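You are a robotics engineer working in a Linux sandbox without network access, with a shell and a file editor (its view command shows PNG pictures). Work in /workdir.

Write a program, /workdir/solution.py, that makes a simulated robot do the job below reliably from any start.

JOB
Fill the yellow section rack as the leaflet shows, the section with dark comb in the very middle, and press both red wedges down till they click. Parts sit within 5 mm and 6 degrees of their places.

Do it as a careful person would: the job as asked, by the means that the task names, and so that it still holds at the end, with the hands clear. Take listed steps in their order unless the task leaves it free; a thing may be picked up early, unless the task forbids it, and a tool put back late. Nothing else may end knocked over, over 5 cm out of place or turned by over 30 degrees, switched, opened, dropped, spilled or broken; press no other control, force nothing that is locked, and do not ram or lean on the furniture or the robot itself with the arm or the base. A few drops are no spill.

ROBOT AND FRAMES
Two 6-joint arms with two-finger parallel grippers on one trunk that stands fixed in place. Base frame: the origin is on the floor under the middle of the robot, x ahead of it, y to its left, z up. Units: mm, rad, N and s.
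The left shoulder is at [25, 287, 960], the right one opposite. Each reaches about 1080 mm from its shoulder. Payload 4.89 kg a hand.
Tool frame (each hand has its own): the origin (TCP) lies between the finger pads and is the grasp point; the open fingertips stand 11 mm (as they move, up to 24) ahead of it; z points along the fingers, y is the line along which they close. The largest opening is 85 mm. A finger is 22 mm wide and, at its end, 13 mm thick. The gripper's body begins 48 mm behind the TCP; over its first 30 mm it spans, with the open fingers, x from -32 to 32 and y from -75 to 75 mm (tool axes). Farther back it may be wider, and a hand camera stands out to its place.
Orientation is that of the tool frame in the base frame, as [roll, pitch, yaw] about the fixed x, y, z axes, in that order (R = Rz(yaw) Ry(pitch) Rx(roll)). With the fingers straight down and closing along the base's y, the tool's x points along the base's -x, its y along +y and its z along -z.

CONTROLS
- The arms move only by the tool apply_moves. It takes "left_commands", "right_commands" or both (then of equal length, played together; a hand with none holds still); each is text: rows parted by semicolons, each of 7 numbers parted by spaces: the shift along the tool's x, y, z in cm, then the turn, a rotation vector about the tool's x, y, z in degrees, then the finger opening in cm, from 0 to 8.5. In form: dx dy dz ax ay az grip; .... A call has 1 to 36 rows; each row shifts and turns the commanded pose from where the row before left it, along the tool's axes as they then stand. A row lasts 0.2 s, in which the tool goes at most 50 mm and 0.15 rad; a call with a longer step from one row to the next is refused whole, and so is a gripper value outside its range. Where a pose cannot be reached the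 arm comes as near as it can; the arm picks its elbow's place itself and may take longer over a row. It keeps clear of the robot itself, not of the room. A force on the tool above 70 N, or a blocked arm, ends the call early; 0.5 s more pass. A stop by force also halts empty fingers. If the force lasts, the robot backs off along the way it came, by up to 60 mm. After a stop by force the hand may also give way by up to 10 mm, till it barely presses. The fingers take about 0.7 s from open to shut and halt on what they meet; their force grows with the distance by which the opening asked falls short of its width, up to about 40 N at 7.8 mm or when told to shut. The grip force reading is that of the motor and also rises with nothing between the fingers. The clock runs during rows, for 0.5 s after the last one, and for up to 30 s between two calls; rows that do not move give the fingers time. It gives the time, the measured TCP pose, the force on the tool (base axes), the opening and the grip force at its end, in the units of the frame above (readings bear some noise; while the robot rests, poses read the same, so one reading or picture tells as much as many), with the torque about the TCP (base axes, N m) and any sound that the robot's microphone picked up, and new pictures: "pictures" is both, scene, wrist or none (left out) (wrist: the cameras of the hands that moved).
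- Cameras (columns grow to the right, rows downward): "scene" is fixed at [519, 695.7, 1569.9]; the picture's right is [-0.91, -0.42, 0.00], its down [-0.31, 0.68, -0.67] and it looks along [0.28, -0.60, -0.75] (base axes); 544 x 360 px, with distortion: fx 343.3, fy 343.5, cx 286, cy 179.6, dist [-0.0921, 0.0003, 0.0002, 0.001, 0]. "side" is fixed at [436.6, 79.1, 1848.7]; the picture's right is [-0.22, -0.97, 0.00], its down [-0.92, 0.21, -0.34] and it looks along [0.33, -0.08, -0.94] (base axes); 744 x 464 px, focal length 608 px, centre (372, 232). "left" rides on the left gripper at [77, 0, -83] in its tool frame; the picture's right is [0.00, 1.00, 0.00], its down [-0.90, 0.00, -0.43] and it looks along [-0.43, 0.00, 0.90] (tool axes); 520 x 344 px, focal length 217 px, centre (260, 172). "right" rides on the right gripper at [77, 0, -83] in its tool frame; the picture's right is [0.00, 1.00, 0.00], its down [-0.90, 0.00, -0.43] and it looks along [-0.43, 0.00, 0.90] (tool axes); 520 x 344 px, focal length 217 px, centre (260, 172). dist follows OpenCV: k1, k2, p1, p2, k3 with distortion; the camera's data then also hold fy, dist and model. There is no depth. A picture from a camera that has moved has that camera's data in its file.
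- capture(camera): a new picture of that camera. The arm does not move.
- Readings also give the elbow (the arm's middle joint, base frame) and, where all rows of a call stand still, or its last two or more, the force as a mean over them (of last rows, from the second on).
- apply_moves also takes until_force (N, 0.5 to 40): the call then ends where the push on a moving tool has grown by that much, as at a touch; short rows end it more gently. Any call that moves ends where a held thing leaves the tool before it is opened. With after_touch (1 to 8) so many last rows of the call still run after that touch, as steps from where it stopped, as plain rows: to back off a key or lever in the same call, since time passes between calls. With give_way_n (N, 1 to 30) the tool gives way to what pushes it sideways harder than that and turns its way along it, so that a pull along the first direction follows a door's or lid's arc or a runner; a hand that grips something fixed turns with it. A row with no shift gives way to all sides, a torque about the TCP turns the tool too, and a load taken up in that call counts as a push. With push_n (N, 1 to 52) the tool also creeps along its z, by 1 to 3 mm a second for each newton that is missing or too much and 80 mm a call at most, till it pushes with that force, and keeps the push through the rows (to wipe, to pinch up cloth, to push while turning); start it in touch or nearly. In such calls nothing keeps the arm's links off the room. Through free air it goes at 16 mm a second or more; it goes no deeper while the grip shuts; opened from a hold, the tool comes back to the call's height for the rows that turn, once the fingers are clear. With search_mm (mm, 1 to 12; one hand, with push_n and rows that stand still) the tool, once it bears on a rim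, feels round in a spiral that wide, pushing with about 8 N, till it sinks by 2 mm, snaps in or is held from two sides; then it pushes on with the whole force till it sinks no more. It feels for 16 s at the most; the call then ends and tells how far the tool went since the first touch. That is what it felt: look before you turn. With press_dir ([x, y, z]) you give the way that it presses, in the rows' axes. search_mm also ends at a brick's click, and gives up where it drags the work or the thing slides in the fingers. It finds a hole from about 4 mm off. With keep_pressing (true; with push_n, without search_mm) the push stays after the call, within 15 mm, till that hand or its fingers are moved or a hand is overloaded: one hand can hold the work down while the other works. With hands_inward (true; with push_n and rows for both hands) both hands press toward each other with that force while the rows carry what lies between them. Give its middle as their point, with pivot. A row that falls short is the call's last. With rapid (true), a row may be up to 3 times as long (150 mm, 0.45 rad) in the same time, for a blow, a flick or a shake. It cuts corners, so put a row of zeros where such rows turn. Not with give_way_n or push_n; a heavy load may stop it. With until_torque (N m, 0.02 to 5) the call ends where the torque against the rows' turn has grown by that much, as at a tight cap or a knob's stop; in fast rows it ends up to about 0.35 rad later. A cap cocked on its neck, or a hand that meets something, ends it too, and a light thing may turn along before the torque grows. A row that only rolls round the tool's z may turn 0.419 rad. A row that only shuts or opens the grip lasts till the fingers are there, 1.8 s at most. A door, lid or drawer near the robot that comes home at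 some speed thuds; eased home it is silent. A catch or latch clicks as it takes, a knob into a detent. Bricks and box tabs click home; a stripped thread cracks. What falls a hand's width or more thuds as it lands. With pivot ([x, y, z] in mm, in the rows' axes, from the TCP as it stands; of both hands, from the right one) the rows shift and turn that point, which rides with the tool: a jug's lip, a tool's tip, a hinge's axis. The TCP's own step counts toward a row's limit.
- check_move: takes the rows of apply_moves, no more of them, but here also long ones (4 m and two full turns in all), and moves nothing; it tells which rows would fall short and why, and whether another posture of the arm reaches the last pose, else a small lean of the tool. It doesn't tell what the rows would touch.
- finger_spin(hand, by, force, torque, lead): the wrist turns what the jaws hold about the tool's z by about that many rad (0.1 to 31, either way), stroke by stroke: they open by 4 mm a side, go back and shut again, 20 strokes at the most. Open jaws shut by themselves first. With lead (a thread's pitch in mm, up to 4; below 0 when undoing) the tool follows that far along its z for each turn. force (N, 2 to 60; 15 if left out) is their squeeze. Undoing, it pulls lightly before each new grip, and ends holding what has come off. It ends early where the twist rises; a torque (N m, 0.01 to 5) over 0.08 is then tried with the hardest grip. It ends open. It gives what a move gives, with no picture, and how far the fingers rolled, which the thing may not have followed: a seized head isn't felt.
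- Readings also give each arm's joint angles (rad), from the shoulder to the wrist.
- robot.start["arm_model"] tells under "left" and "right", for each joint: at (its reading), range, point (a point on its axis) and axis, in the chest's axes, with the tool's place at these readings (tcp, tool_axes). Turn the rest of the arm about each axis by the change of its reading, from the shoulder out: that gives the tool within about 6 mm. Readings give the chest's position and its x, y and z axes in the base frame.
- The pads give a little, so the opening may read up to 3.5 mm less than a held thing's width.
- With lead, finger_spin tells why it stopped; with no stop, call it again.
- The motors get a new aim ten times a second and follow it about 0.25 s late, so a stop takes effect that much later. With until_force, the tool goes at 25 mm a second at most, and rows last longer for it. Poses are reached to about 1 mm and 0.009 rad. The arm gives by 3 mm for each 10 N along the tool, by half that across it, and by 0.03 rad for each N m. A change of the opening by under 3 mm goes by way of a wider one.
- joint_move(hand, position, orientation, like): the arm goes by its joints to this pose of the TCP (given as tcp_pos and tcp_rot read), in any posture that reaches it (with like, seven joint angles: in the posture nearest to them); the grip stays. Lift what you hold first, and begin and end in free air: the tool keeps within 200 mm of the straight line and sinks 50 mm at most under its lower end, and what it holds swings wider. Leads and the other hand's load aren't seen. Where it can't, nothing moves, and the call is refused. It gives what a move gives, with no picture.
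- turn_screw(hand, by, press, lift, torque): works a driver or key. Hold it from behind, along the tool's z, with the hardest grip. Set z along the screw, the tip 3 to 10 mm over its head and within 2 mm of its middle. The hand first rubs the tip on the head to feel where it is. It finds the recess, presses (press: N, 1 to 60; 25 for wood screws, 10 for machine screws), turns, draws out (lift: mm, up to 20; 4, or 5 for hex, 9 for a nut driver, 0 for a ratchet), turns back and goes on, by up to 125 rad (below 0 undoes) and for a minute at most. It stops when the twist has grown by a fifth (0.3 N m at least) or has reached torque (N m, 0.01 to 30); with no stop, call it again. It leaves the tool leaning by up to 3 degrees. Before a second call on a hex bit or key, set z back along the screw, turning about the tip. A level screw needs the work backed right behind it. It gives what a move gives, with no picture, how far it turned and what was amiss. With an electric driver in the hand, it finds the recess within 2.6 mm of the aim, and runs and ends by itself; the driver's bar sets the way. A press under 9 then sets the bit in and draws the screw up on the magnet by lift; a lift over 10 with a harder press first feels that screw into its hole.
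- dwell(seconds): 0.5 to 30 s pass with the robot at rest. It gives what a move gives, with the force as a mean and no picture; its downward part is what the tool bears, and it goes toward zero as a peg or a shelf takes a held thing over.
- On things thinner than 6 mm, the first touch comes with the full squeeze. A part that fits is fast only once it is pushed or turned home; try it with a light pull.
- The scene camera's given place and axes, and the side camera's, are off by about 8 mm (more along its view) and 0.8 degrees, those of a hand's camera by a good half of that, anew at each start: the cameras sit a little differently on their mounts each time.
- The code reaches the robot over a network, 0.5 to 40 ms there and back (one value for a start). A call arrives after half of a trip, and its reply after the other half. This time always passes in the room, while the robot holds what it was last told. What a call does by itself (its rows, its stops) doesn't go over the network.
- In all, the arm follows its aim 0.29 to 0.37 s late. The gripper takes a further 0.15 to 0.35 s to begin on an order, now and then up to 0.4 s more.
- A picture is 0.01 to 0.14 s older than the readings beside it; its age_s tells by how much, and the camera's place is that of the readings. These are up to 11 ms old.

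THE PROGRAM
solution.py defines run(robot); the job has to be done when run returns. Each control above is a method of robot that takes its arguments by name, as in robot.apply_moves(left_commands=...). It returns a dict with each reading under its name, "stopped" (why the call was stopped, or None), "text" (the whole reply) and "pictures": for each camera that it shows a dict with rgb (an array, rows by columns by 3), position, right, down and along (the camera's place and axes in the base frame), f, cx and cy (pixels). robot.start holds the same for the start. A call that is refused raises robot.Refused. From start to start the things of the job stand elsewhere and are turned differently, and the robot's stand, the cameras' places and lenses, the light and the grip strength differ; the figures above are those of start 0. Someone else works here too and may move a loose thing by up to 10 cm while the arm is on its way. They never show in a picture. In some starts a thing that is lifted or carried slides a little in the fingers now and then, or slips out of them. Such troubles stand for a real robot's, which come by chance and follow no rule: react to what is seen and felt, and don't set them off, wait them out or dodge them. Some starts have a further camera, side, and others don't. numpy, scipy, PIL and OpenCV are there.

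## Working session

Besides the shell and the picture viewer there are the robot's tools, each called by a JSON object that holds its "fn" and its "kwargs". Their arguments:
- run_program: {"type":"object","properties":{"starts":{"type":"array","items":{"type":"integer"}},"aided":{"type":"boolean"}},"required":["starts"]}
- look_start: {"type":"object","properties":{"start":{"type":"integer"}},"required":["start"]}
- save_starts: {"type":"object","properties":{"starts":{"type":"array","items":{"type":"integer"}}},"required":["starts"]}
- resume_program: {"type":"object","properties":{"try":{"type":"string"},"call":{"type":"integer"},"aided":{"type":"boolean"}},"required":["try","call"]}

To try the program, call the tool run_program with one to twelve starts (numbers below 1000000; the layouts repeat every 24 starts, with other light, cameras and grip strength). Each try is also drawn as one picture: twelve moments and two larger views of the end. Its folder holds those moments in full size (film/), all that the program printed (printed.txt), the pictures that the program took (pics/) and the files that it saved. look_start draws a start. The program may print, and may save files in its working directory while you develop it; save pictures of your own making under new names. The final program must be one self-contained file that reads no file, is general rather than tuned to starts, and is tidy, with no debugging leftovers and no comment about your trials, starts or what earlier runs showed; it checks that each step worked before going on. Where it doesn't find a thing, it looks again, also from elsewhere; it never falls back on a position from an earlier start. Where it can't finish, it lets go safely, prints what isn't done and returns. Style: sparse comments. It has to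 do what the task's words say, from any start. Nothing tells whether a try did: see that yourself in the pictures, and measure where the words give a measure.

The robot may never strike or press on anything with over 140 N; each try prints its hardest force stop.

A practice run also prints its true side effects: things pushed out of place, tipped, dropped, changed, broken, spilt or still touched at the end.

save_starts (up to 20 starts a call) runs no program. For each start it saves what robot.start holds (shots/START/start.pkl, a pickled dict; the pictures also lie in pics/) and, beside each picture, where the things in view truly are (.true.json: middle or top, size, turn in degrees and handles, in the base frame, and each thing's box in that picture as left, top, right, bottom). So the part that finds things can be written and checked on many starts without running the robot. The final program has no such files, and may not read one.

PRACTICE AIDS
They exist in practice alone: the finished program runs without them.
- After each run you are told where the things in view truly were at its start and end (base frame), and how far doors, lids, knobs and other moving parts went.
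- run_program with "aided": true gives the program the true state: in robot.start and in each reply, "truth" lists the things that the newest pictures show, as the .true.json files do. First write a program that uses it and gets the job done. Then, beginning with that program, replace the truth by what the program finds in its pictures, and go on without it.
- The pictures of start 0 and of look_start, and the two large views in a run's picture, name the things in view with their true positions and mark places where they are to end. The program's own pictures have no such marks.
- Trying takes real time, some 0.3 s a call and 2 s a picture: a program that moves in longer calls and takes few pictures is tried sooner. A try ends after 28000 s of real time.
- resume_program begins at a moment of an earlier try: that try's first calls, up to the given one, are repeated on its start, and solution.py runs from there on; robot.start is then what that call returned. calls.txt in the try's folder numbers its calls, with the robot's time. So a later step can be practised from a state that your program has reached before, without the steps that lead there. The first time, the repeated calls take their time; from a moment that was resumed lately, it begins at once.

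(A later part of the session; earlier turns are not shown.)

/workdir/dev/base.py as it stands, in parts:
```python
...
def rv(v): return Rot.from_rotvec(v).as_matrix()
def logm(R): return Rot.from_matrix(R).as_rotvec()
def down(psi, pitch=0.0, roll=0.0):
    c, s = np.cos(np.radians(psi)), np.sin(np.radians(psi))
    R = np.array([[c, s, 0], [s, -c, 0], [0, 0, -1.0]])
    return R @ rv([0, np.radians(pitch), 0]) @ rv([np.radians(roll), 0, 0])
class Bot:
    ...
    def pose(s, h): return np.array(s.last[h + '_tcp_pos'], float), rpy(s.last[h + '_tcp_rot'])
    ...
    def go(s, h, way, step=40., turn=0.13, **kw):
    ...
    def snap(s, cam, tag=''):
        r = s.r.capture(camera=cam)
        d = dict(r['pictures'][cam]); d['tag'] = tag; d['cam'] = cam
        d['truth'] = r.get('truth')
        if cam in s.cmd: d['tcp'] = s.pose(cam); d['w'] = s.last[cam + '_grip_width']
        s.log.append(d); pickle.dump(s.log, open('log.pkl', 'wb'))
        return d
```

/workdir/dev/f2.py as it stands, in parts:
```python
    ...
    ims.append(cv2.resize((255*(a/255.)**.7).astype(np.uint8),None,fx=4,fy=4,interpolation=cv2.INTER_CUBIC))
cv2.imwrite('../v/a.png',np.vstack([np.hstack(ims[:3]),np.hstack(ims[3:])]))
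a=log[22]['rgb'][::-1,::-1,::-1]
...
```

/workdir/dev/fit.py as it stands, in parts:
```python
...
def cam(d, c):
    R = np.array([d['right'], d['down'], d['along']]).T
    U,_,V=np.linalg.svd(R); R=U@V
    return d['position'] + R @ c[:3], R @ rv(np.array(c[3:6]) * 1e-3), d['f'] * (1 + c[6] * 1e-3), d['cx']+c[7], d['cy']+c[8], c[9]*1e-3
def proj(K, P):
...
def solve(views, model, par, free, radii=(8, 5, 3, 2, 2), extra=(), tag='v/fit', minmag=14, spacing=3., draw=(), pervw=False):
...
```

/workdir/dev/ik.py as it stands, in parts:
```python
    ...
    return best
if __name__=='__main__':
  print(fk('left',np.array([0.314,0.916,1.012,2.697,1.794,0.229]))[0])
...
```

View /workdir/v/a.png

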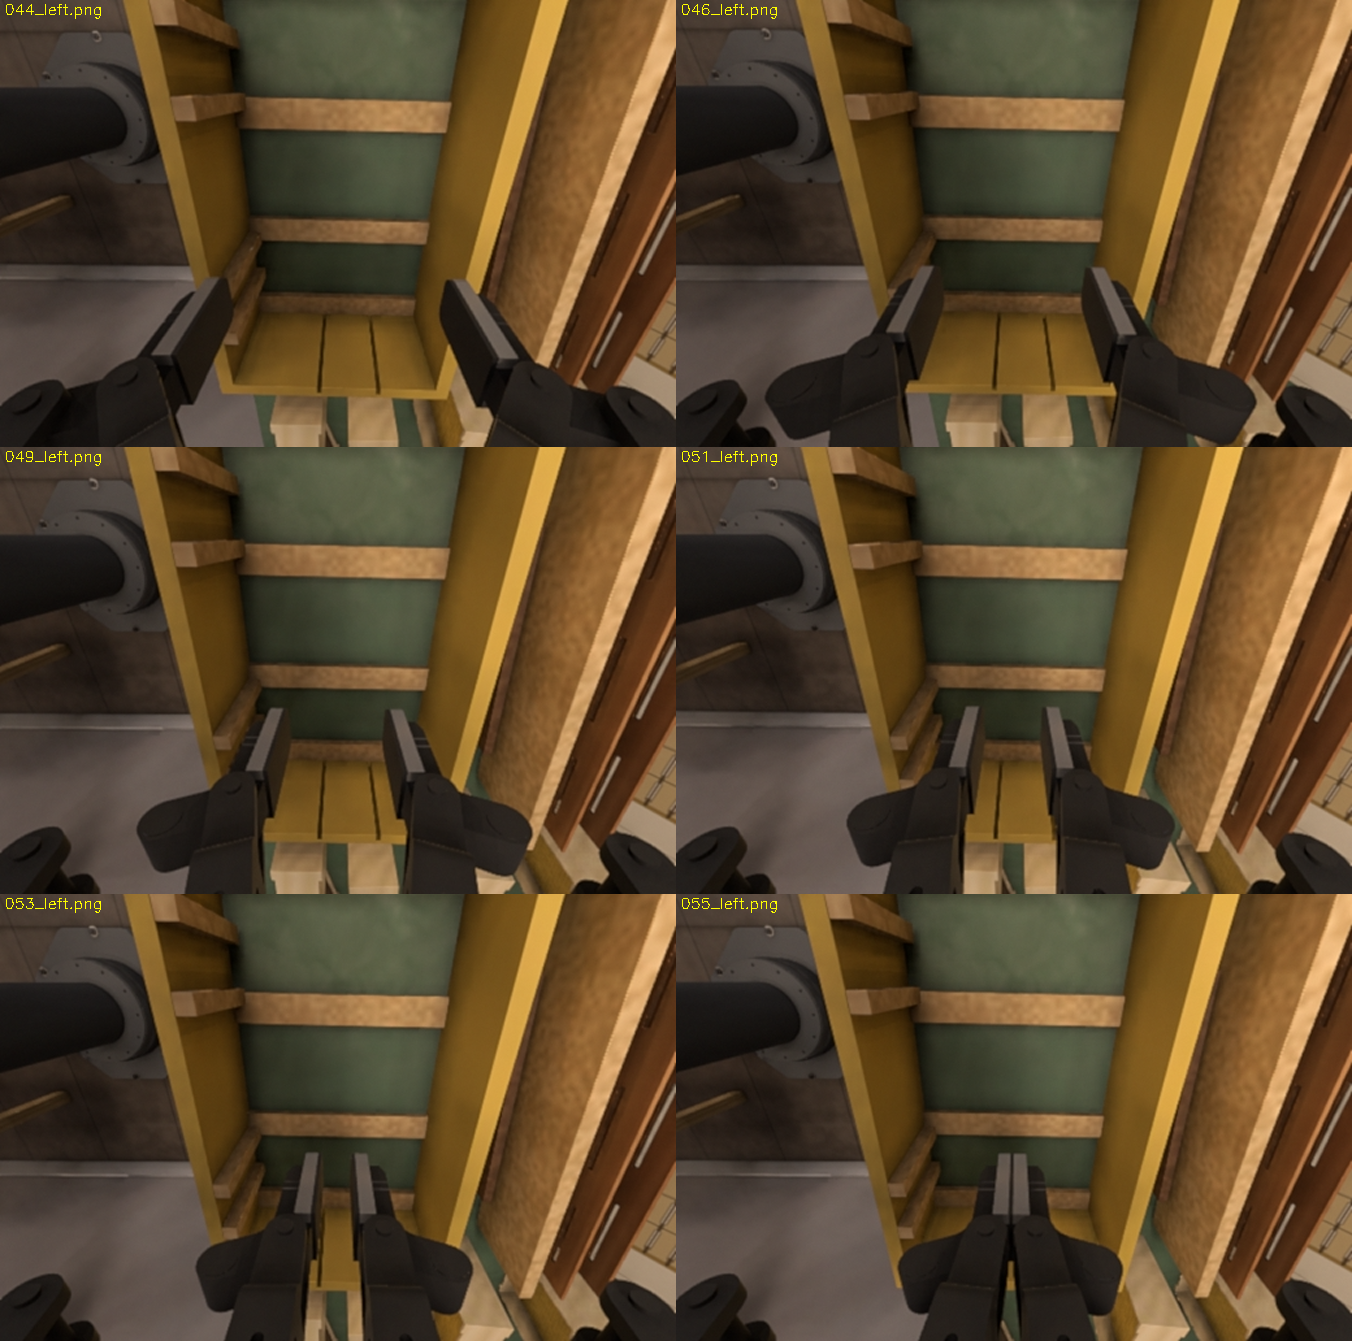

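```bash
cd /workdir; cat > dev/e3.py <<'E'
def run(robot):
    b = Bot(robot)
    b.go('right', [([560, -420, 1100], down(180))])
    L = 'left'
    def at(p, R):
        b.go(L, [(p, R)]); d = b.snap(L); d['cmd'] = b.cmd[L]; d['q'] = b.last['left_joint angles']
    R = lambda a: down(180 + a, 10)
    at([720, 10, 930], R(0))
    for i in (1, 2, 3, 4, 5, 6, 7, 6, 5, 4, 3, 2, 1, 0): at([720 + .3 * i, 10, 930], R(.08 * i))
    for z in (1000, 930, 1000, 930, 920, 910, 905, 900): at([720, 10, z], R(0))
    for i in (1, 2, 3, 4, 3, 2): at([720, 10 + .3 * i, 900], R(0))
    b.snap(L)
E
cat dev/base.py dev/e3.py > solution.py
```

```text
(no output)
```

{"fn": "run_program", "kwargs": {"starts": [0], "aided": true}}

```text
start 0: the program ran to its end; ended at 32 s after 60 calls; force stops 0; side effects: none; picture: runs/006_start0/film.png
truly, at the start (base frame, mm): section rack middle [709.0, 12.0, 789.0], turned -91.0 degrees; new section middle [660.0, 281.0, 794.0], turned -77.0 degrees; new section middle [765.0, 263.0, 794.0], turned -89.0 degrees; new section middle [834.0, 327.0, 794.0], turned -88.0 degrees; new section middle [913.0, 256.0, 794.0], turned -105.0 degrees; bait section middle [678.0, -407.0, 794.0], turned -76.0 degrees; new section middle [671.0, -244.0, 794.0], turned -90.0 degrees; new section middle [747.0, -267.0, 794.0], turned -86.0 degrees; new section middle [843.0, -252.0, 794.0], turned -98.0 degrees; new section middle [959.0, -257.0, 794.0], turned -85.0 degrees; slotted separator middle [911.0, -11.0, 790.0], turned -87.0 degrees; slotted separator middle [946.0, -9.0, 790.0], turned -87.0 degrees; follower board middle [873.0, -13.0, 791.0], turned -87.0 degrees; wedge middle [673.0, 471.0, 794.0], turned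 -98.0 degrees; wedge middle [729.0, 463.0, 794.0], turned -98.0 degrees
truly, at the end (base frame, mm): section rack middle [709.0, 12.0, 789.0], turned -91.0 degrees; new section middle [660.0, 281.0, 794.0], turned -77.0 degrees; new section middle [765.0, 263.0, 794.0], turned -89.0 degrees; new section middle [834.0, 327.0, 794.0], turned -88.0 degrees; new section middle [913.0, 256.0, 794.0], turned -105.0 degrees; bait section middle [678.0, -407.0, 794.0], turned -76.0 degrees; new section middle [671.0, -244.0, 794.0], turned -90.0 degrees; new section middle [747.0, -267.0, 794.0], turned -86.0 degrees; new section middle [843.0, -252.0, 794.0], turned -98.0 degrees; new section middle [959.0, -257.0, 794.0], turned -85.0 degrees; slotted separator middle [911.0, -11.0, 790.0], turned -87.0 degrees; slotted separator middle [946.0, -9.0, 790.0], turned -87.0 degrees; follower board middle [873.0, -13.0, 791.0], turned -87.0 degrees; wedge middle [673.0, 471.0, 794.0], turned -98.0 degrees; wedge middle [729.0, 463.0, 794.0], turned -98.0 degrees; board rest middle [909.0, -11.0, 753.0], turned -87.0 degrees
 [-0.09 -0.09  0.11] F [-0.6, 0.5, 0.7] M [-0.01, 0.01, 0.02] w 85.4 0.1 t 12.6 
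left go [721.2  10.  930. ] err [ 0.6 -0.3  0.2] [-0.09 -0.09  0.19] F [-0.2, 1.2, -0.2] M [-0.02, 0.02, -0.03] w 85.4 0.2 t 13.5 
left go [720.9  10.  930. ] err [ 0.9 -0.1 -0.6] [-0.09 -0.09  0.27] F [-0.3, 0.2, 0.6] M [-0.04, 0.0, 0.02] w 85.4 0.1 t 14.4 
left go [720.6  10.  930. ] err [ 0.4 -0.7 -0.6] [-0.09 -0.09  0.35] F [-0.2, -0.4, -0.2] M [0.01, 0.05, 0.02] w 85.4 0.1 t 15.4 
left go [720.3  10.  930. ] err [ 0.6 -0.7  0.4] [-0.09 -0.09 -0.09] F [0.1, 0.0, 1.2] M [0.01, 0.02, 0.02] w 85.4 0.0 t 16.3 
left go [720.  10. 930.] err [-0.5 -0.3  0.3] [-0.09 -0.09 -0.01] F [-0.4, -0.8, -0.4] M [-0.01, 0.01, 0.0] w 85.4 0.0 t 17.3 
left go [ 720.   10. 1000.] err [ 1.2 -0.2 -0.2] [-0.09 -0.2  -0.01] F [0.7, 0.8, 0.4] M [-0.01, 0.01, 0.01] w 85.4 0.0 t 18.4 
left go [720.  10. 930.] err [1.4 0.2 0.4] [-0.09 -0.03 -0.08] F [-0.4, 0.3, -0.9] M [-0.02, -0.01, 0.01] w 85.4 0.1 t 19.6 
left go [ 720.   10. 1000.] err [ 0.7 -0.6 -2.1] [-0.09 -0.09 -0.01] F [0.2, 0.5, 0.7] M [0.01, -0.03, 0.02] w 85.4 0.1 t 20.7 
left go [720.  10. 930.] err [1.2 0.  0. ] [-0.09 -0.03 -0.08] F [-0.1, -0.2, 0.2] M [0.01, 0.01, -0.02] w 85.4 0.0 t 21.9 
left go [720.  10. 920.] err [ 0.5  0.9 -0.6] [-0.09 -0.09 -0.08] F [-0.7, -0.6, -1.0] M [0.0, 0.01, 0.03] w 85.4 0.2 t 22.8 
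left go [720.  10. 910.] err [ 0.6  0.9 -0.8] [-0.09 -0.03 -0.01] F [0.2, 0.3, -0.2] M [0.0, 0.0, -0.03] w 85.4 0.0 t 23.8 
left go [720.  10. 905.] err [-0.3  0.4 -1. ] [-0.09 -0.09 -0.08] F [-1.0, 0.0, 0.1] M [0.03, -0.01, -0.01] w 85.4 0.0 t 24.7 
left go [720.  10. 900.] err [ 0.5  0.2 -0.3] [-0.09 -0.09 -0.01] F [0.6, -0.3, 0.1] M [0.04, 0.02, -0.01] w 85.4 0.1 t 25.7 
left go [720.   10.3 900. ] err [ 0.3  0.4 -0.5] [-0.09 -0.09 -0.01] F [0.2, -0.7, -0.5] M [0.01, 0.02, 0.0] w 85.4 0.0 t 26.7 
left go [720.   10.6 900. ] err [0.1 0.3 0.3] [-0.09 -0.09 -0.08] F [-0.2, 0.2, 1.0] M [0.0, -0.02, 0.03] w 85.4 0.1 t 27.6 
left go [720.   10.9 900. ] err [-0.4  0.8  0.4] [-0.09 -0.09 -0.08] F [-0.5, -0.4, 0.4] M [0.0, 0.01, 0.03] w 85.4 0.0 t 28.6 
left go [720.   11.2 900. ] err [-0.4  0.6  0.4] [-0.09 -0.09 -0.08] F [-0.3, 0.6, -0.1] M [-0.01, 0.0, 0.01] w 85.4 0.1 t 29.6 
left go [720.   10.9 900. ] err [-0.4  0.9  0.3] [-0.09 -0.09 -0.01] F [-0.8, -0.5, 0.2] M [-0.01, 0.0, -0.01] w 85.4 0.1 t 30.6 
left go [720.   10.6 900. ] err [-0.4  1.2  0.4] [-0.09 -0.09 -0.01] F [0.7, 0.3, 0.0] M [0.0, -0.02, -0.01] w 85.4 0.0 t 31.5
```

```bash
cd /workdir/dev; cat > f3.py <<'E'
from f1 import *
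import io,contextlib
p=pickle.load(open('p1.pkl','rb')); p.update(s1=39,s2=-13.5,sw=4,sd=7.5)
C=['tx','ty','tz','rx','ry','rz']
p={k:v for k,v in p.items() if '_' not in k}
log=pickle.load(open('/workdir/runs/006_start0/log.pkl','rb'))
c0=[p[k] for k in C+['df','dcx','dcy','k1']]
Rc=np.array([[0,1,0],[-.9026,0,-.4305],[-.4305,0,.9026]]).T; tc=np.array([76.8,0,-83.3])
np.set_printoptions(precision=2,suppress=True,floatmode='fixed')
print('cmd | seen-cmd | tcp reading-cmd | camreading-cmd')
for d in log[:-1]:
    with contextlib.redirect_stdout(io.StringIO()):
        q,_,_=solve([d],rack,p,C,radii=(2,1.5),spacing=5)
    K=cam(d,[q[k] for k in C+['df','dcx','dcy','k1']])
    Rn=K[1]@rv(np.array(c0[3:6])*1e-3).T; Cn=K[0]-Rn@c0[:3]
    Rt=Rn@Rc.T; pt=Cn-Rt@tc
    K0=cam(d,[0]*10); R0=K0[1]@Rc.T; p0=K0[0]-R0@tc
    pc,Rm=d['cmd']; f=lambda p,R:np.r_[p-pc,1e3*logm(R@Rm.T)]
    print(pc,f(pt,Rt),f(*d['tcp']),f(p0,R0))
E
python3 f3.py
```

```text
cmd | seen-cmd | tcp reading-cmd | camreading-cmd
[720.00  10.00 930.00] [-1.62 -0.26  0.87 -2.06 -1.33  0.21] [-1.50 -0.60  0.60  0.58 -0.53 -0.51] [-1.63 -0.47  0.53 -0.89 -0.06  0.19]
[720.30  10.00 930.00] [-0.76  0.21  0.11 -3.37 -2.72 -1.09] [-0.60  0.00  0.30 -1.57 -1.53 -1.53] [-0.37 -0.16  0.13 -2.08 -1.66 -0.71]
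[720.60  10.00 930.00] [-1.21  0.11  0.19 -3.14 -2.39 -2.42] [-1.10 -0.10  0.40 -1.57 -1.53 -2.92] [-0.90 -0.35  0.21 -1.98 -1.35 -2.09]
[720.90  10.00 930.00] [-0.21 -0.38  0.16 -3.19 -2.47 -3.89] [-0.10 -0.60  0.10 -1.57 -1.54 -4.32] [-0.06 -0.64  0.28 -1.87 -0.79 -3.57]
[721.20  10.00 930.00] [-0.51 -0.32  1.24 -3.53 -2.51  3.41] [-0.30 -0.60  1.40 -1.56 -1.54  2.28] [-0.31 -0.68  1.51 -1.76 -1.29  3.96]
[721.50  10.00 930.00] [ 0.11  0.06  1.21 -3.09 -2.30  2.01] [ 0.40 -0.20  1.20 -1.56 -1.55  1.89] [ 0.45 -0.29  1.18 -1.68 -0.91  2.37]
[721.80  10.00 930.00] [-0.19  0.04  1.26 -3.17 -2.53  0.63] [ 0.20 -0.20  1.20 -1.56 -1.55  0.49] [ 0.06 -0.29  1.29 -1.73 -1.03  0.97]
[722.10  10.00 930.00] [-0.49  0.05  1.26 -3.28 -2.52 -0.78] [-0.20 -0.20  1.20 -1.55 -1.55 -0.91] [-0.24 -0.30  1.29 -1.78 -1.03 -0.44]
[721.80  10.00 930.00] [-0.18  0.02  0.24 -3.26 -2.63  0.54] [ 0.00 -0.30  0.10 -1.56 -1.55  0.49] [ 0.17 -0.11  0.50 -1.80 -1.12  0.80]
[721.50  10.00 930.00] [ 0.12  0.04  0.27 -3.29 -2.39  2.01] [ 0.20 -0.30  0.20 -1.56 -1.55  1.89] [ 0.37 -0.11  0.50 -1.80 -1.12  2.19]
[721.20  10.00 930.00] [ 0.42  0.05  0.27 -3.31 -2.51  3.40] [ 0.60 -0.30  0.20 -1.56 -1.54  3.28] [ 0.67 -0.11  0.50 -1.80 -1.12  3.59]
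[720.90  10.00 930.00] [ 0.71 -0.01 -0.71 -3.22 -2.53  4.76] [ 0.90 -0.10 -0.60 -1.56 -1.54  4.68] [ 0.89 -0.24 -0.60 -2.12 -1.24  5.04]
[720.60  10.00 930.00] [ 0.11 -0.39 -0.68 -3.41 -2.68  6.14] [ 0.40 -0.70 -0.60 -1.56 -1.54  6.08] [ 0.19 -0.83 -0.59 -2.12 -1.34  6.49]
[720.30  10.00 930.00] [ 0.43 -0.43  0.37 -3.28 -2.56 -1.05] [ 0.60 -0.70  0.40 -1.57 -1.53 -1.53] [ 0.49 -0.77  0.51 -1.97 -1.32 -1.10]
[720.00  10.00 930.00] [-0.54 -0.00  0.31 -3.29 -2.52  0.32] [-0.50 -0.30  0.30 -1.57 -1.53 -0.13] [-0.39 -0.45  0.32 -1.90 -1.51  0.45]
[ 720.00   10.00 1000.00] [ 1.31  0.57 -0.34 -4.20 -2.90  0.49] [ 1.20 -0.20 -0.20 -1.57 -3.53 -0.13] [ 1.02  0.02 -0.31 -2.27 -2.68  0.61]
[720.00  10.00 930.00] [ 1.23  0.21  0.52 -3.19 -1.41  0.04] [ 1.40  0.20  0.40 -1.57 -0.53 -1.32] [ 1.34  0.02  0.67 -2.02 -0.72  0.28]
[ 720.00   10.00 1000.00] [ 0.65  0.01 -2.33 -3.96 -3.19  0.56] [ 0.70 -0.60 -2.10 -1.57 -1.53 -0.13] [ 0.49 -0.18 -2.13 -2.07 -2.36  0.28]
[720.00  10.00 930.00] [ 0.99  0.27  0.01 -3.42 -2.00  0.03] [ 1.20  0.00  0.00 -1.57 -0.53 -1.32] [ 1.13 -0.16 -0.33 -1.89 -0.62  0.41]
[720.00  10.00 920.00] [ 0.31  1.17 -0.58 -3.41 -2.51  0.13] [ 0.50  0.90 -0.60 -1.57 -1.53 -1.32] [ 0.46  0.81 -0.42 -2.30 -0.91  0.40]
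[720.00  10.00 910.00] [ 0.37  1.18 -0.97 -3.14 -1.96  0.24] [ 0.60  0.90 -0.80 -1.57 -0.53 -0.13] [ 0.45  0.85 -1.02 -1.84 -0.81  0.41]
[720.00  10.00 905.00] [-0.53  0.74 -1.09 -3.42 -2.16  0.22] [-0.30  0.40 -1.00 -1.57 -1.53 -1.32] [-0.11  0.33 -1.00 -2.04 -1.22  0.39]
[720.00  10.00 900.00] [ 0.23  0.22 -0.41 -3.20 -1.64  0.19] [ 0.50  0.20 -0.30 -1.57 -1.53 -0.13] [ 0.47 -0.03 -0.20 -1.82 -1.10  0.67]
[720.00  10.30 900.00] [-0.06  0.71 -0.65 -3.44 -2.24  0.23] [ 0.30  0.40 -0.50 -1.57 -1.53 -0.13] [ 0.11  0.52 -0.58 -2.21 -1.44  0.51]
[720.00  10.60 900.00] [-0.03  0.39  0.33 -3.31 -2.13  0.22] [ 0.10  0.30  0.30 -1.57 -1.53 -1.32] [ 0.21  0.12  0.52 -2.02 -1.44  0.28]
[720.00  10.90 900.00] [-0.40  1.00  0.44 -3.55 -1.93  0.17] [-0.40  0.80  0.40 -1.57 -1.53 -1.32] [-0.08  0.74  0.62 -1.89 -1.54  0.41]
[720.00  11.20 900.00] [-0.44  0.72  0.42 -3.48 -1.99  0.19] [-0.40  0.60  0.40 -1.57 -1.53 -1.32] [-0.09  0.45  0.62 -1.79 -1.44  0.42]
[720.00  10.90 900.00] [-0.44  1.02  0.41 -3.44 -1.95  0.22] [-0.40  0.90  0.30 -1.57 -1.53 -0.13] [-0.09  0.76  0.62 -1.80 -1.44  0.47]
[720.00  10.60 900.00] [-0.44  1.31  0.42 -3.50 -1.99  0.21] [-0.40  1.20  0.40 -1.57 -1.53 -0.13] [-0.09  1.05  0.62 -1.85 -1.44  0.45]
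```

```bash
cd /workdir; cat > dev/e4.py <<'E'
def run(robot):
    b = Bot(robot)
    np.set_printoptions(precision=1, suppress=True, floatmode='fixed', linewidth=200)
    import io, contextlib
    L = 'left'
    def at(way, **kw):
        with contextlib.redirect_stdout(io.StringIO()): b.go(L, way, **kw)
        p, R = b.pose(L)
        return np.r_[p - b.cmd[L][0], 1e3 * logm(R @ b.cmd[L][1].T)]
    P = np.array([720, 100, 1000.]); R0 = down(93)
    at([(P, R0)])
    print('tiny', np.array([at([(P + [.02 * (i % 2), 0, 0], R0)])[:3] for i in range(1, 15)]).T)
    for d in (2, 10, 40):
        print('z', d, np.array([at([(P + [0, 0, d * (i % 2)], R0)])[:3] for i in range(1, 13)]).T)
    print('z40+0', np.array([at([(P + [0, 0, 40 * (i % 2)], R0), (None, None), (None, None)])[:3] for i in range(1, 13)]).T)
    print('z40+2', np.array([at([(P + [0, 0, 40 * (i % 2) + 2], R0), (P + [0, 0, 40 * (i % 2)], R0)])[:3] for i in range(1, 13)]).T)
    print('z10 slow', np.array([at([(P + [0, 0, 10 * (i % 2)], R0)], step=2, until_force=5)[:3] for i in range(1, 13)]).T)
    print('yaw', np.array([at([(P, down(93 + .1 * i))])[3:] + [0, 0, 1.745 * i] for i in range(0, 16)]).T)
    print('yaw-', np.array([at([(P, down(93 + .1 * i))])[3:] + [0, 0, 1.745 * i] for i in range(15, -1, -1)]).T)
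    print('pitch', np.array([at([(P, down(93, .1 * i))])[3:] + [1.745 * i, 0, 0] for i in range(0, 16)]).T)
    at([(P, down(93, -30))])
    print('yaw tilted', np.array([at([(P, down(93 + .1 * i, -30))])[3:] + [0, 0, 1.745 * i] for i in range(0, 16)]).T)
    print('yaw big', np.array([at([(P, down(93 + 7.13 * (i % 2) + .37 * i))])[3:] for i in range(0, 16)]).T)
E
cat dev/base.py dev/e4.py > solution.py
```

```text
(no output)
```

{"fn": "run_program", "kwargs": {"starts": [0], "aided": true}}

```text
start 0: the program ran to its end; ended at 177 s after 168 calls; force stops 0; side effects: none; picture: runs/007_start0/film.png
truly, at the start (base frame, mm): section rack middle [709.0, 12.0, 789.0], turned -91.0 degrees; new section middle [660.0, 281.0, 794.0], turned -77.0 degrees; new section middle [765.0, 263.0, 794.0], turned -89.0 degrees; new section middle [834.0, 327.0, 794.0], turned -88.0 degrees; new section middle [913.0, 256.0, 794.0], turned -105.0 degrees; bait section middle [678.0, -407.0, 794.0], turned -76.0 degrees; new section middle [671.0, -244.0, 794.0], turned -90.0 degrees; new section middle [747.0, -267.0, 794.0], turned -86.0 degrees; new section middle [843.0, -252.0, 794.0], turned -98.0 degrees; new section middle [959.0, -257.0, 794.0], turned -85.0 degrees; slotted separator middle [911.0, -11.0, 790.0], turned -87.0 degrees; slotted separator middle [946.0, -9.0, 790.0], turned -87.0 degrees; follower board middle [873.0, -13.0, 791.0], turned -87.0 degrees; wedge middle [673.0, 471.0, 794.0], turned -98.0 degrees; wedge middle [729.0, 463.0, 794.0], turned -98.0 degrees
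truly, at the end (base frame, mm): section rack middle [709.0, 12.0, 789.0], turned -91.0 degrees; new section middle [660.0, 281.0, 794.0], turned -77.0 degrees; new section middle [765.0, 263.0, 794.0], turned -89.0 degrees; new section middle [834.0, 327.0, 794.0], turned -88.0 degrees; new section middle [913.0, 256.0, 794.0], turned -105.0 degrees; bait section middle [678.0, -407.0, 794.0], turned -76.0 degrees; new section middle [671.0, -244.0, 794.0], turned -90.0 degrees; new section middle [747.0, -267.0, 794.0], turned -86.0 degrees; new section middle [843.0, -252.0, 794.0], turned -98.0 degrees; new section middle [959.0, -257.0, 794.0], turned -85.0 degrees; slotted separator middle [911.0, -11.0, 790.0], turned -87.0 degrees; slotted separator middle [946.0, -9.0, 790.0], turned -87.0 degrees; follower board middle [873.0, -13.0, 791.0], turned -87.0 degrees; wedge middle [673.0, 471.0, 794.0], turned -98.0 degrees; wedge middle [729.0, 463.0, 794.0], turned -98.0 degrees; board rest middle [909.0, -11.0, 753.0], turned -87.0 degrees
0.4 -0.4 -0.4 -0.4 -0.4 -0.4 -0.4 -0.4]]
z 2 [[-0.9 -0.1  0.3  0.0  0.3 -0.3 -0.3 -0.2  0.2 -0.1 -0.2 -0.2]
 [ 0.1  0.6 -0.1 -0.3 -0.4  0.5  0.6  0.6 -0.4  0.3  0.2  0.0]
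 [-0.6 -0.7  0.1  0.1  0.0  0.1 -0.8 -0.8 -1.1 -0.6 -0.3  0.0]]
z 10 [[-0.2  0.0 -0.8 -0.5  0.1  0.6  0.8  0.4 -0.1  0.1 -0.7  0.6]
 [ 0.1  0.2  1.0  1.2 -0.2  0.3 -0.8 -0.9 -0.1 -0.1 -0.8 -0.5]
 [-0.1 -0.3  0.5  0.6  0.9  0.5 -0.3  0.1 -0.3  0.2  0.2  0.2]]
z 40 [[-0.7 -0.2 -0.3  0.3  0.5  1.2  1.5  1.8 -0.3 -1.2 -2.8 -0.9]
 [-0.8 -0.9 -0.7 -1.3 -1.1  1.0  1.1  0.9  1.8 -0.2 -0.8 -0.1]
 [-0.1 -0.6 -1.6 -0.6  0.2 -0.3 -1.3 -2.2 -3.0 -1.5 -2.5 -0.3]]
z40+0 [[ 0.8 -0.8 -0.1  0.8  0.0 -0.7 -0.4 -0.9 -0.8 -1.3 -1.1 -0.5]
 [-0.9 -1.6 -1.4 -1.7 -1.1 -0.4 -0.4 -1.5 -1.5  1.0  1.0  0.3]
 [-0.8 -0.2 -2.0 -1.8 -2.6 -0.9 -0.2 -0.8 -1.4 -0.8 -0.2  0.0]]
z40+2 [[ 0.4 -0.9 -0.2 -0.4 -0.3 -0.8 -0.8 -2.0 -1.2 -1.2  0.1  0.7]
 [-0.4 -0.7 -0.9 -0.9 -0.5  0.0  0.2  0.2 -0.9 -0.8 -0.8 -1.0]
 [ 0.2 -0.3  0.0  0.0  0.3  0.0  0.0 -0.4 -0.7 -1.7  0.2  0.1]]
z10 slow [[-0.7 -0.6  0.0 -0.3  0.1  0.0 -0.1 -0.1 -0.1  0.0 -0.2 -0.4]
 [-0.3 -0.3  0.0  0.3 -0.6  0.2 -0.2  0.1  0.0 -0.2  0.0  0.6]
 [ 0.1  0.4  0.5 -0.7 -0.7 -0.5  0.0  0.0 -0.8  0.4  0.1 -0.1]]
yaw [[ 4.0  4.0  4.0  4.0  4.0  4.0  4.0  4.0  3.0  3.0  3.0  3.0  3.0  4.0  4.0  4.0]
 [-0.2 -0.2 -0.2 -0.2 -0.2 -0.2 -0.2 -0.2 -0.2 -0.2 -0.2 -0.2 -0.2 -0.1 -0.1 -0.1]
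 [-0.2 -0.2 -0.2  8.8  8.8  8.8  8.8  8.8 17.8 17.8 17.8 17.8 17.8 25.8 25.8 25.8]]
yaw- [[ 4.0  4.0  4.0  4.0  2.0  2.0  2.0  3.0  2.0  2.0  2.0  2.0  2.0  2.0  2.0  2.0]
 [-0.1 -0.1 -0.1 -0.1  0.5  0.5  0.5  0.6  0.5  0.5  0.5  0.5  0.5  0.5 -0.3 -0.3]
 [25.8 25.8 25.8 25.8 16.8 16.8 16.8 16.8 16.8  8.8  8.8  8.8  8.8  8.8 -0.2 -0.2]]
pitch [[ 2.0  2.0  2.0  2.0  2.0  2.0  9.8  9.8  9.8  9.8 19.0 17.0 17.0 17.0 23.8 25.8]
 [-0.3 -0.4 -0.5 -0.6 -0.7 -0.8  3.6  3.5  3.4  3.3  0.5  0.3  0.2  0.1  3.6  3.6]
 [-0.2 -0.2 -0.2 -0.2 -0.2 -0.2 -0.1 -0.1 -0.1 -0.1 -0.1  0.9  0.9  0.9 -0.1 -0.1]]
yaw tilted [[ 3.6  3.6  3.6  3.6  3.6  3.6  3.6  3.6  3.6  3.6  3.6  3.6  3.5  3.5  3.5  3.5]
 [-0.3 -0.3 -0.3 -0.3 -0.3 -0.3 -0.3 -0.3 -0.1 -0.1 -0.1 -0.1  0.8  0.8  0.8  0.8]
 [-1.9 -1.9 -1.9  7.1  7.1  7.1  7.1  7.1 16.0 16.0 16.0 16.0 24.5 24.5 24.5 24.5]]
yaw big [[-2.1  0.3  0.2  0.3  0.1  0.3  0.1  0.4 -1.8 -1.6 -1.8 -1.5 -1.8 -1.5 -1.8 -1.5]
 [ 1.5 -1.6 -2.6 -1.6 -1.6 -1.6 -1.6 -1.6 -1.8 -2.0 -1.8 -2.0 -1.8 -2.1 -1.9 -2.1]
 [-0.2 -0.1  2.9  1.0  4.0 -2.9  3.1  1.2 -0.8  1.3  5.3  3.4  2.4  4.5  2.4  2.5]]
```

```bash
cd /workdir; cat runs/007_start0/printed.txt
```

```text
tiny [[-0.8 -0.8 -0.8 -0.8 -0.8 -0.8 -0.8 -0.8 -0.8 -0.8 -0.8 -0.8 -0.8 -0.8]
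 [ 0.2  0.2  0.2  0.2  0.2  0.2  0.2  0.2  0.2  0.2  0.2  0.2  0.2  0.2]
 [-0.4 -0.4 -0.4 -0.4 -0.4 -0.4 -0.4 -0.4 -0.4 -0.4 -0.4 -0.4 -0.4 -0.4]]
z 2 [[-0.9 -0.1  0.3  0.0  0.3 -0.3 -0.3 -0.2  0.2 -0.1 -0.2 -0.2]
 [ 0.1  0.6 -0.1 -0.3 -0.4  0.5  0.6  0.6 -0.4  0.3  0.2  0.0]
 [-0.6 -0.7  0.1  0.1  0.0  0.1 -0.8 -0.8 -1.1 -0.6 -0.3  0.0]]
z 10 [[-0.2  0.0 -0.8 -0.5  0.1  0.6  0.8  0.4 -0.1  0.1 -0.7  0.6]
 [ 0.1  0.2  1.0  1.2 -0.2  0.3 -0.8 -0.9 -0.1 -0.1 -0.8 -0.5]
 [-0.1 -0.3  0.5  0.6  0.9  0.5 -0.3  0.1 -0.3  0.2  0.2  0.2]]
z 40 [[-0.7 -0.2 -0.3  0.3  0.5  1.2  1.5  1.8 -0.3 -1.2 -2.8 -0.9]
 [-0.8 -0.9 -0.7 -1.3 -1.1  1.0  1.1  0.9  1.8 -0.2 -0.8 -0.1]
 [-0.1 -0.6 -1.6 -0.6  0.2 -0.3 -1.3 -2.2 -3.0 -1.5 -2.5 -0.3]]
z40+0 [[ 0.8 -0.8 -0.1  0.8  0.0 -0.7 -0.4 -0.9 -0.8 -1.3 -1.1 -0.5]
 [-0.9 -1.6 -1.4 -1.7 -1.1 -0.4 -0.4 -1.5 -1.5  1.0  1.0  0.3]
 [-0.8 -0.2 -2.0 -1.8 -2.6 -0.9 -0.2 -0.8 -1.4 -0.8 -0.2  0.0]]
z40+2 [[ 0.4 -0.9 -0.2 -0.4 -0.3 -0.8 -0.8 -2.0 -1.2 -1.2  0.1  0.7]
 [-0.4 -0.7 -0.9 -0.9 -0.5  0.0  0.2  0.2 -0.9 -0.8 -0.8 -1.0]
 [ 0.2 -0.3  0.0  0.0  0.3  0.0  0.0 -0.4 -0.7 -1.7  0.2  0.1]]
z10 slow [[-0.7 -0.6  0.0 -0.3  0.1  0.0 -0.1 -0.1 -0.1  0.0 -0.2 -0.4]
 [-0.3 -0.3  0.0  0.3 -0.6  0.2 -0.2  0.1  0.0 -0.2  0.0  0.6]
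 [ 0.1  0.4  0.5 -0.7 -0.7 -0.5  0.0  0.0 -0.8  0.4  0.1 -0.1]]
yaw [[ 4.0  4.0  4.0  4.0  4.0  4.0  4.0  4.0  3.0  3.0  3.0  3.0  3.0  4.0  4.0  4.0]
 [-0.2 -0.2 -0.2 -0.2 -0.2 -0.2 -0.2 -0.2 -0.2 -0.2 -0.2 -0.2 -0.2 -0.1 -0.1 -0.1]
 [-0.2 -0.2 -0.2  8.8  8.8  8.8  8.8  8.8 17.8 17.8 17.8 17.8 17.8 25.8 25.8 25.8]]
yaw- [[ 4.0  4.0  4.0  4.0  2.0  2.0  2.0  3.0  2.0  2.0  2.0  2.0  2.0  2.0  2.0  2.0]
 [-0.1 -0.1 -0.1 -0.1  0.5  0.5  0.5  0.6  0.5  0.5  0.5  0.5  0.5  0.5 -0.3 -0.3]
 [25.8 25.8 25.8 25.8 16.8 16.8 16.8 16.8 16.8  8.8  8.8  8.8  8.8  8.8 -0.2 -0.2]]
pitch [[ 2.0  2.0  2.0  2.0  2.0  2.0  9.8  9.8  9.8  9.8 19.0 17.0 17.0 17.0 23.8 25.8]
 [-0.3 -0.4 -0.5 -0.6 -0.7 -0.8  3.6  3.5  3.4  3.3  0.5  0.3  0.2  0.1  3.6  3.6]
 [-0.2 -0.2 -0.2 -0.2 -0.2 -0.2 -0.1 -0.1 -0.1 -0.1 -0.1  0.9  0.9  0.9 -0.1 -0.1]]
yaw tilted [[ 3.6  3.6  3.6  3.6  3.6  3.6  3.6  3.6  3.6  3.6  3.6  3.6  3.5  3.5  3.5  3.5]
 [-0.3 -0.3 -0.3 -0.3 -0.3 -0.3 -0.3 -0.3 -0.1 -0.1 -0.1 -0.1  0.8  0.8  0.8  0.8]
 [-1.9 -1.9 -1.9  7.1  7.1  7.1  7.1  7.1 16.0 16.0 16.0 16.0 24.5 24.5 24.5 24.5]]
yaw big [[-2.1  0.3  0.2  0.3  0.1  0.3  0.1  0.4 -1.8 -1.6 -1.8 -1.5 -1.8 -1.5 -1.8 -1.5]
 [ 1.5 -1.6 -2.6 -1.6 -1.6 -1.6 -1.6 -1.6 -1.8 -2.0 -1.8 -2.0 -1.8 -2.1 -1.9 -2.1]
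 [-0.2 -0.1  2.9  1.0  4.0 -2.9  3.1  1.2 -0.8  1.3  5.3  3.4  2.4  4.5  2.4  2.5]]
```

```bash
cd /workdir/dev; cat > w1.py <<'E'
from fit import *
def ortho(d,z,x0,x1,y0,y1,s):
    X,Y=np.meshgrid(np.arange(x1,x0,-s),np.arange(y1,y0,-s),indexing='ij')
    P=np.stack([X,Y,X*0+z],-1).astype(float)
    R=np.array([d['right'],d['down'],d['along']]).T; q=(P-d['position'])@R; n=q[...,:2]/q[...,2:]
    if 'dist' in d: n=n*(1+d['dist'][0]*(n**2).sum(-1,keepdims=True))
    uv=n*d['f']+[d['cx']-.5,d['cy']-.5]
    a=cv2.remap(d['rgb'][...,::-1].copy(),uv[...,0].astype('f'),uv[...,1].astype('f'),cv2.INTER_LINEAR)
    a=(255*(a/255.)**.7).astype(np.uint8)
    for x in range(-(-x0//100)*100,x1,100): cv2.line(a,(0,int((x1-x)/s)),(8,int((x1-x)/s)),(0,255,255)); cv2.putText(a,str(x),(10,int((x1-x)/s)+4),0,.35,(0,255,255))
    for y in range(-(-y0//100)*100,y1,100): cv2.line(a,(int((y1-y)/s),0),(int((y1-y)/s),a.shape[0]),(0,160,160)); cv2.putText(a,str(y),(int((y1-y)/s)-12,20),0,.35,(0,255,255))
    return a
if __name__=='__main__':
  S=[pickle.load(open(f'../shots/{s}/start.pkl','rb'))['pictures'] for s in (0,2,9,15)]
  cv2.imwrite('../v/a.png',np.vstack([np.hstack([ortho(S[0]['right'],0,0,1000,-900,700,2),ortho(S[1]['right'],0,0,1000,-900,700,2)]),
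   np.hstack([ortho(S[1]['side'],740,450,1450,-800,800,2),ortho(S[2]['side'],740,450,1450,-800,800,2)]),
   np.hstack([ortho(S[0]['side'],740,450,1450,-800,800,2),ortho(S[3]['side'],740,450,1450,-800,800,2)])]))
E
python3 w1.py
```

```text
(no output)
```

View /workdir/v/a.png

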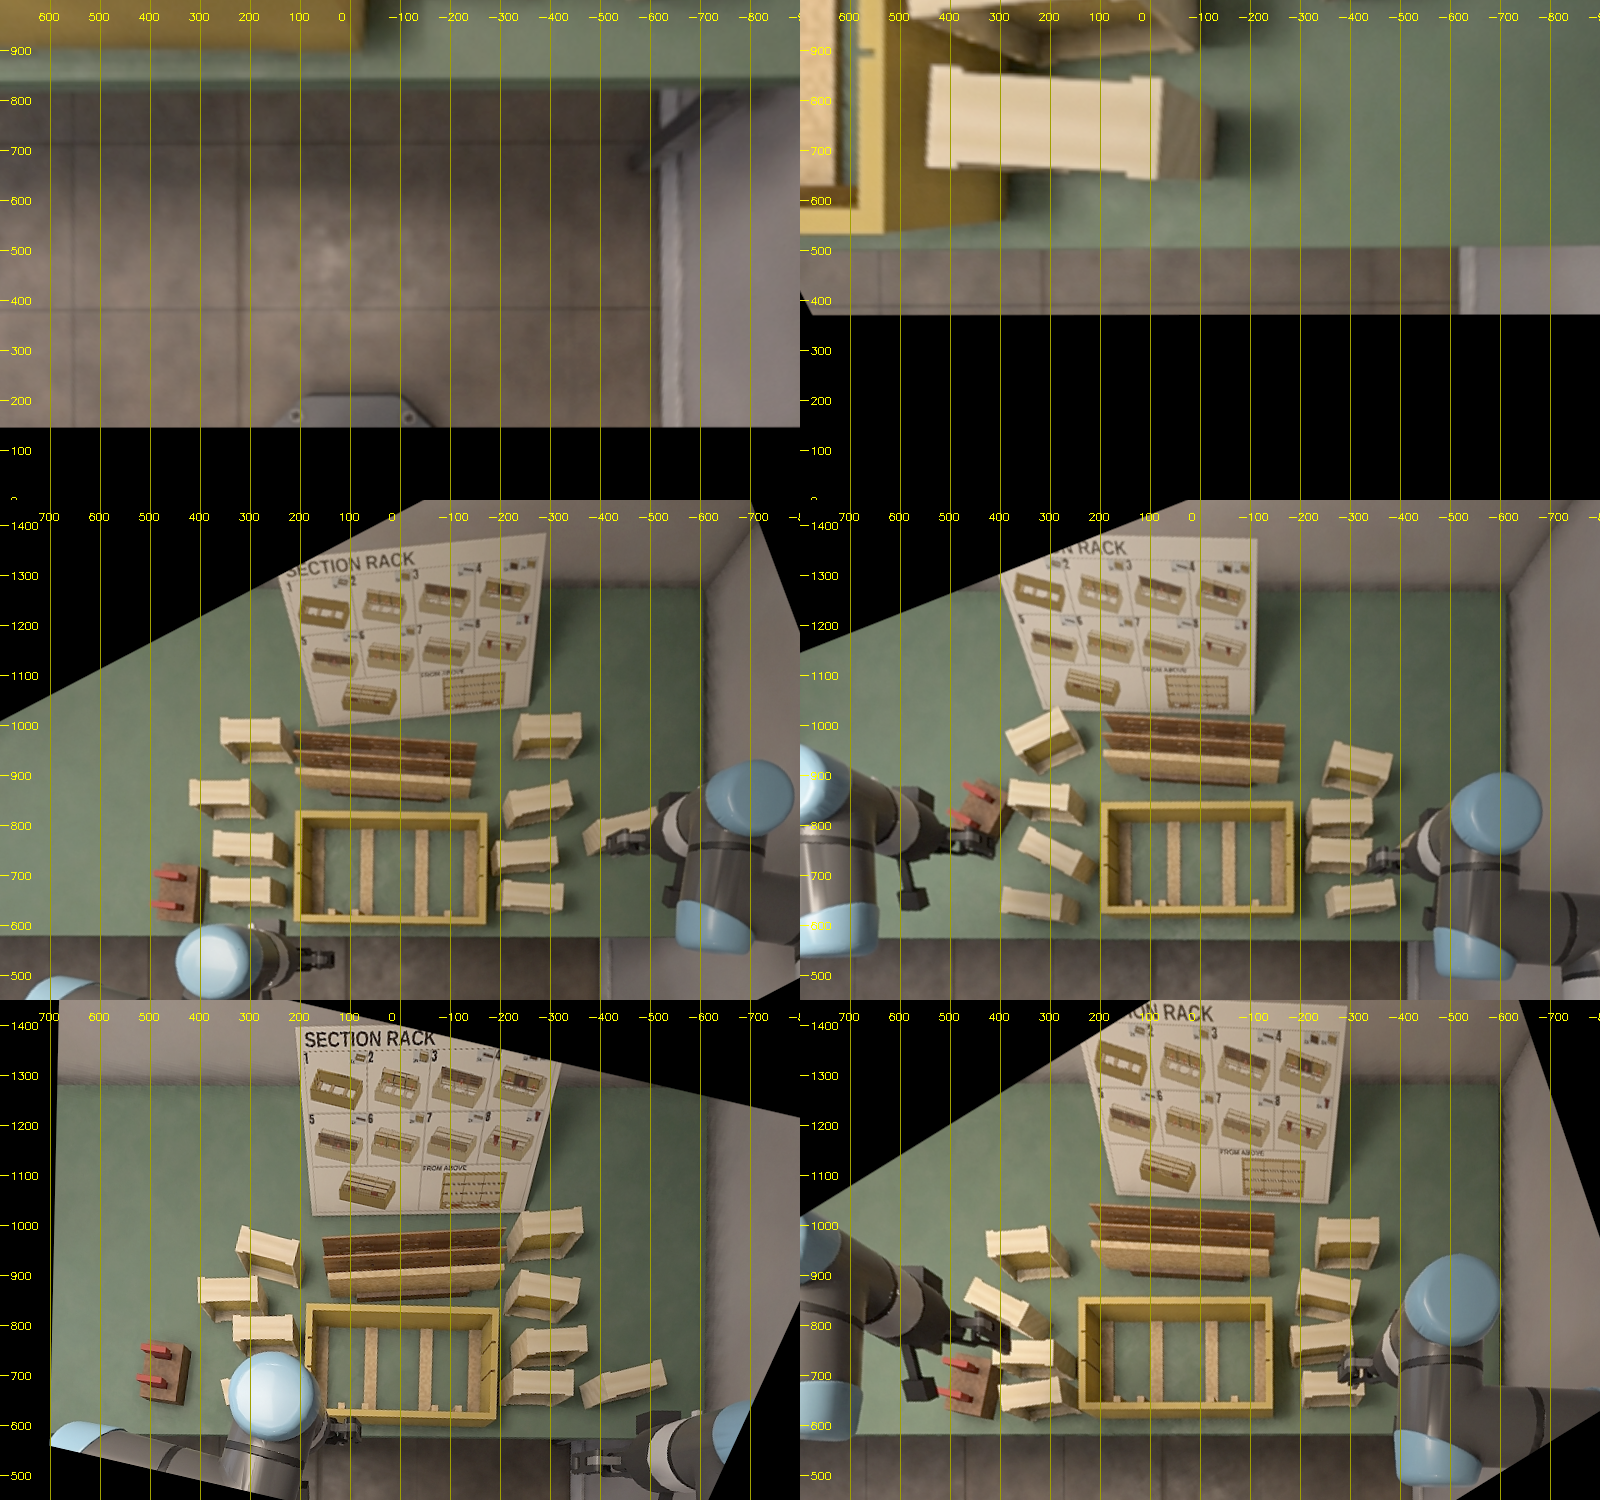

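```bash
cd /workdir; cat > dev/e5.py <<'E'
def tip(w): return np.interp(w, [0, 12, 41, 60, 85], [24.2, 24.2, 22.3, 19, 11])
def Rz(a): return rv([0, 0, np.radians(a)])
RK = (np.array([709.25, 12.2, 740]), -0.96)
def rk(x, y, z): return RK[0] + Rz(RK[1]) @ [x, y, z]
def settle(b, h, p, R):
    b.go(h, [(p, R)], step=4)
    for i in range(3):
        q = b.pose(h)[0]
        if abs(q - p).max() < .7: break
        b.cmd[h] = (q, b.cmd[h][1]); b.go(h, [(p, R)], step=2)
def section(b, h, x, y, a, yy, side, pics):
    sg = 1 if h == 'left' else -1
    R = down(a + 90 * sg); z = 848 - 9 + tip(41)
    b.go(h, [([x, y, 960], R, 52), ([x, y, z + 25], R)])
    settle(b, h, np.array([x, y, z]), R)
    if pics: b.snap(h)
    b.go(h, [(None, None, 0)])
    if pics: b.snap(h)
    b.go(h, [([x, y, z + 10], R)], step=5); b.go(h, [([x, y, z + 130], R)])
    if pics: b.snap(h)
    R = down(RK[1] + 90 * sg); dz = z - 740
    b.go(h, [(rk(60, yy + side, dz + 130), R)]); b.snap(h, 'hold')
    if side * yy > 0:
        b.go(h, [(rk(60, yy + side, dz + 106), R)], step=4, until_force=3)
        settle(b, h, rk(60, yy, dz + 106), R); side = 0
        b.snap(h)
    b.go(h, [(rk(60, yy + side, dz + 12), R)], step=4, until_force=3)
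    b.go(h, [(rk(66, yy, dz + 12), R)], step=2, until_force=3)
    b.go(h, [(rk(66, yy, dz + 5), R)], step=1, until_force=3)
    b.go(h, [(None, None, 52)])
    b.go(h, [(rk(66, yy, dz + 60), R)]); b.snap(h)
def run(robot):
    b = Bot(robot)
    b.go('right', [([560, -380, 1050], down(180))])
    section(b, 'left', 660.2, 280.5, 13.4, 109.5, -5, True)
    section(b, 'left', 765, 263, 1, 1, -5, False)
    b.go('left', [([620, 400, 1000], down(120))])
    section(b, 'right', 671, -244, 0, -108.3, -4, False)
    b.go('right', [([560, -380, 1050], down(180))])
    h = 'left'; a = 3.0; th = 25
    R = down(a + 270, th); u = Rz(a) @ [0, 1, 0]
    c = np.array([911, -11, 835.]); p = c + 40 * u + [0, 0, 6]
    b.go(h, [([760, 200, 1000], down(200)), (p + [-20, 0, 60], R, 20)]); b.snap(h)
    b.go(h, [(p + [0, 0, 30], R)]); b.snap(h)
    settle(b, h, p, R); b.snap(h)
    b.go(h, [(None, None, 0)]); b.snap(h)
    b.go(h, [(p + [0, 0, 25], R)], step=4, until_force=6)
    b.go(h, [(p + [-15, 0, 120], R)]); b.snap(h)
    R = down(RK[1] + 270, th)
    b.go(h, [(rk(36, 40, 95 + 6 + 120), R)]); b.snap(h)
    settle(b, h, rk(38.9, 40, 95 + 6 + 96), R); b.snap(h)
    print(b.last['text'])
E
cat dev/base.py dev/e5.py > solution.py; python3 -c "
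import sys; sys.path.insert(0,'dev')
from base import *
print(down(270,25))"
```

```text
[[-1.66486040e-16 -1.00000000e+00 -7.76337152e-17]
 [-9.06307787e-01  1.83697020e-16 -4.22618262e-01]
 [ 4.22618262e-01  0.00000000e+00 -9.06307787e-01]]
```

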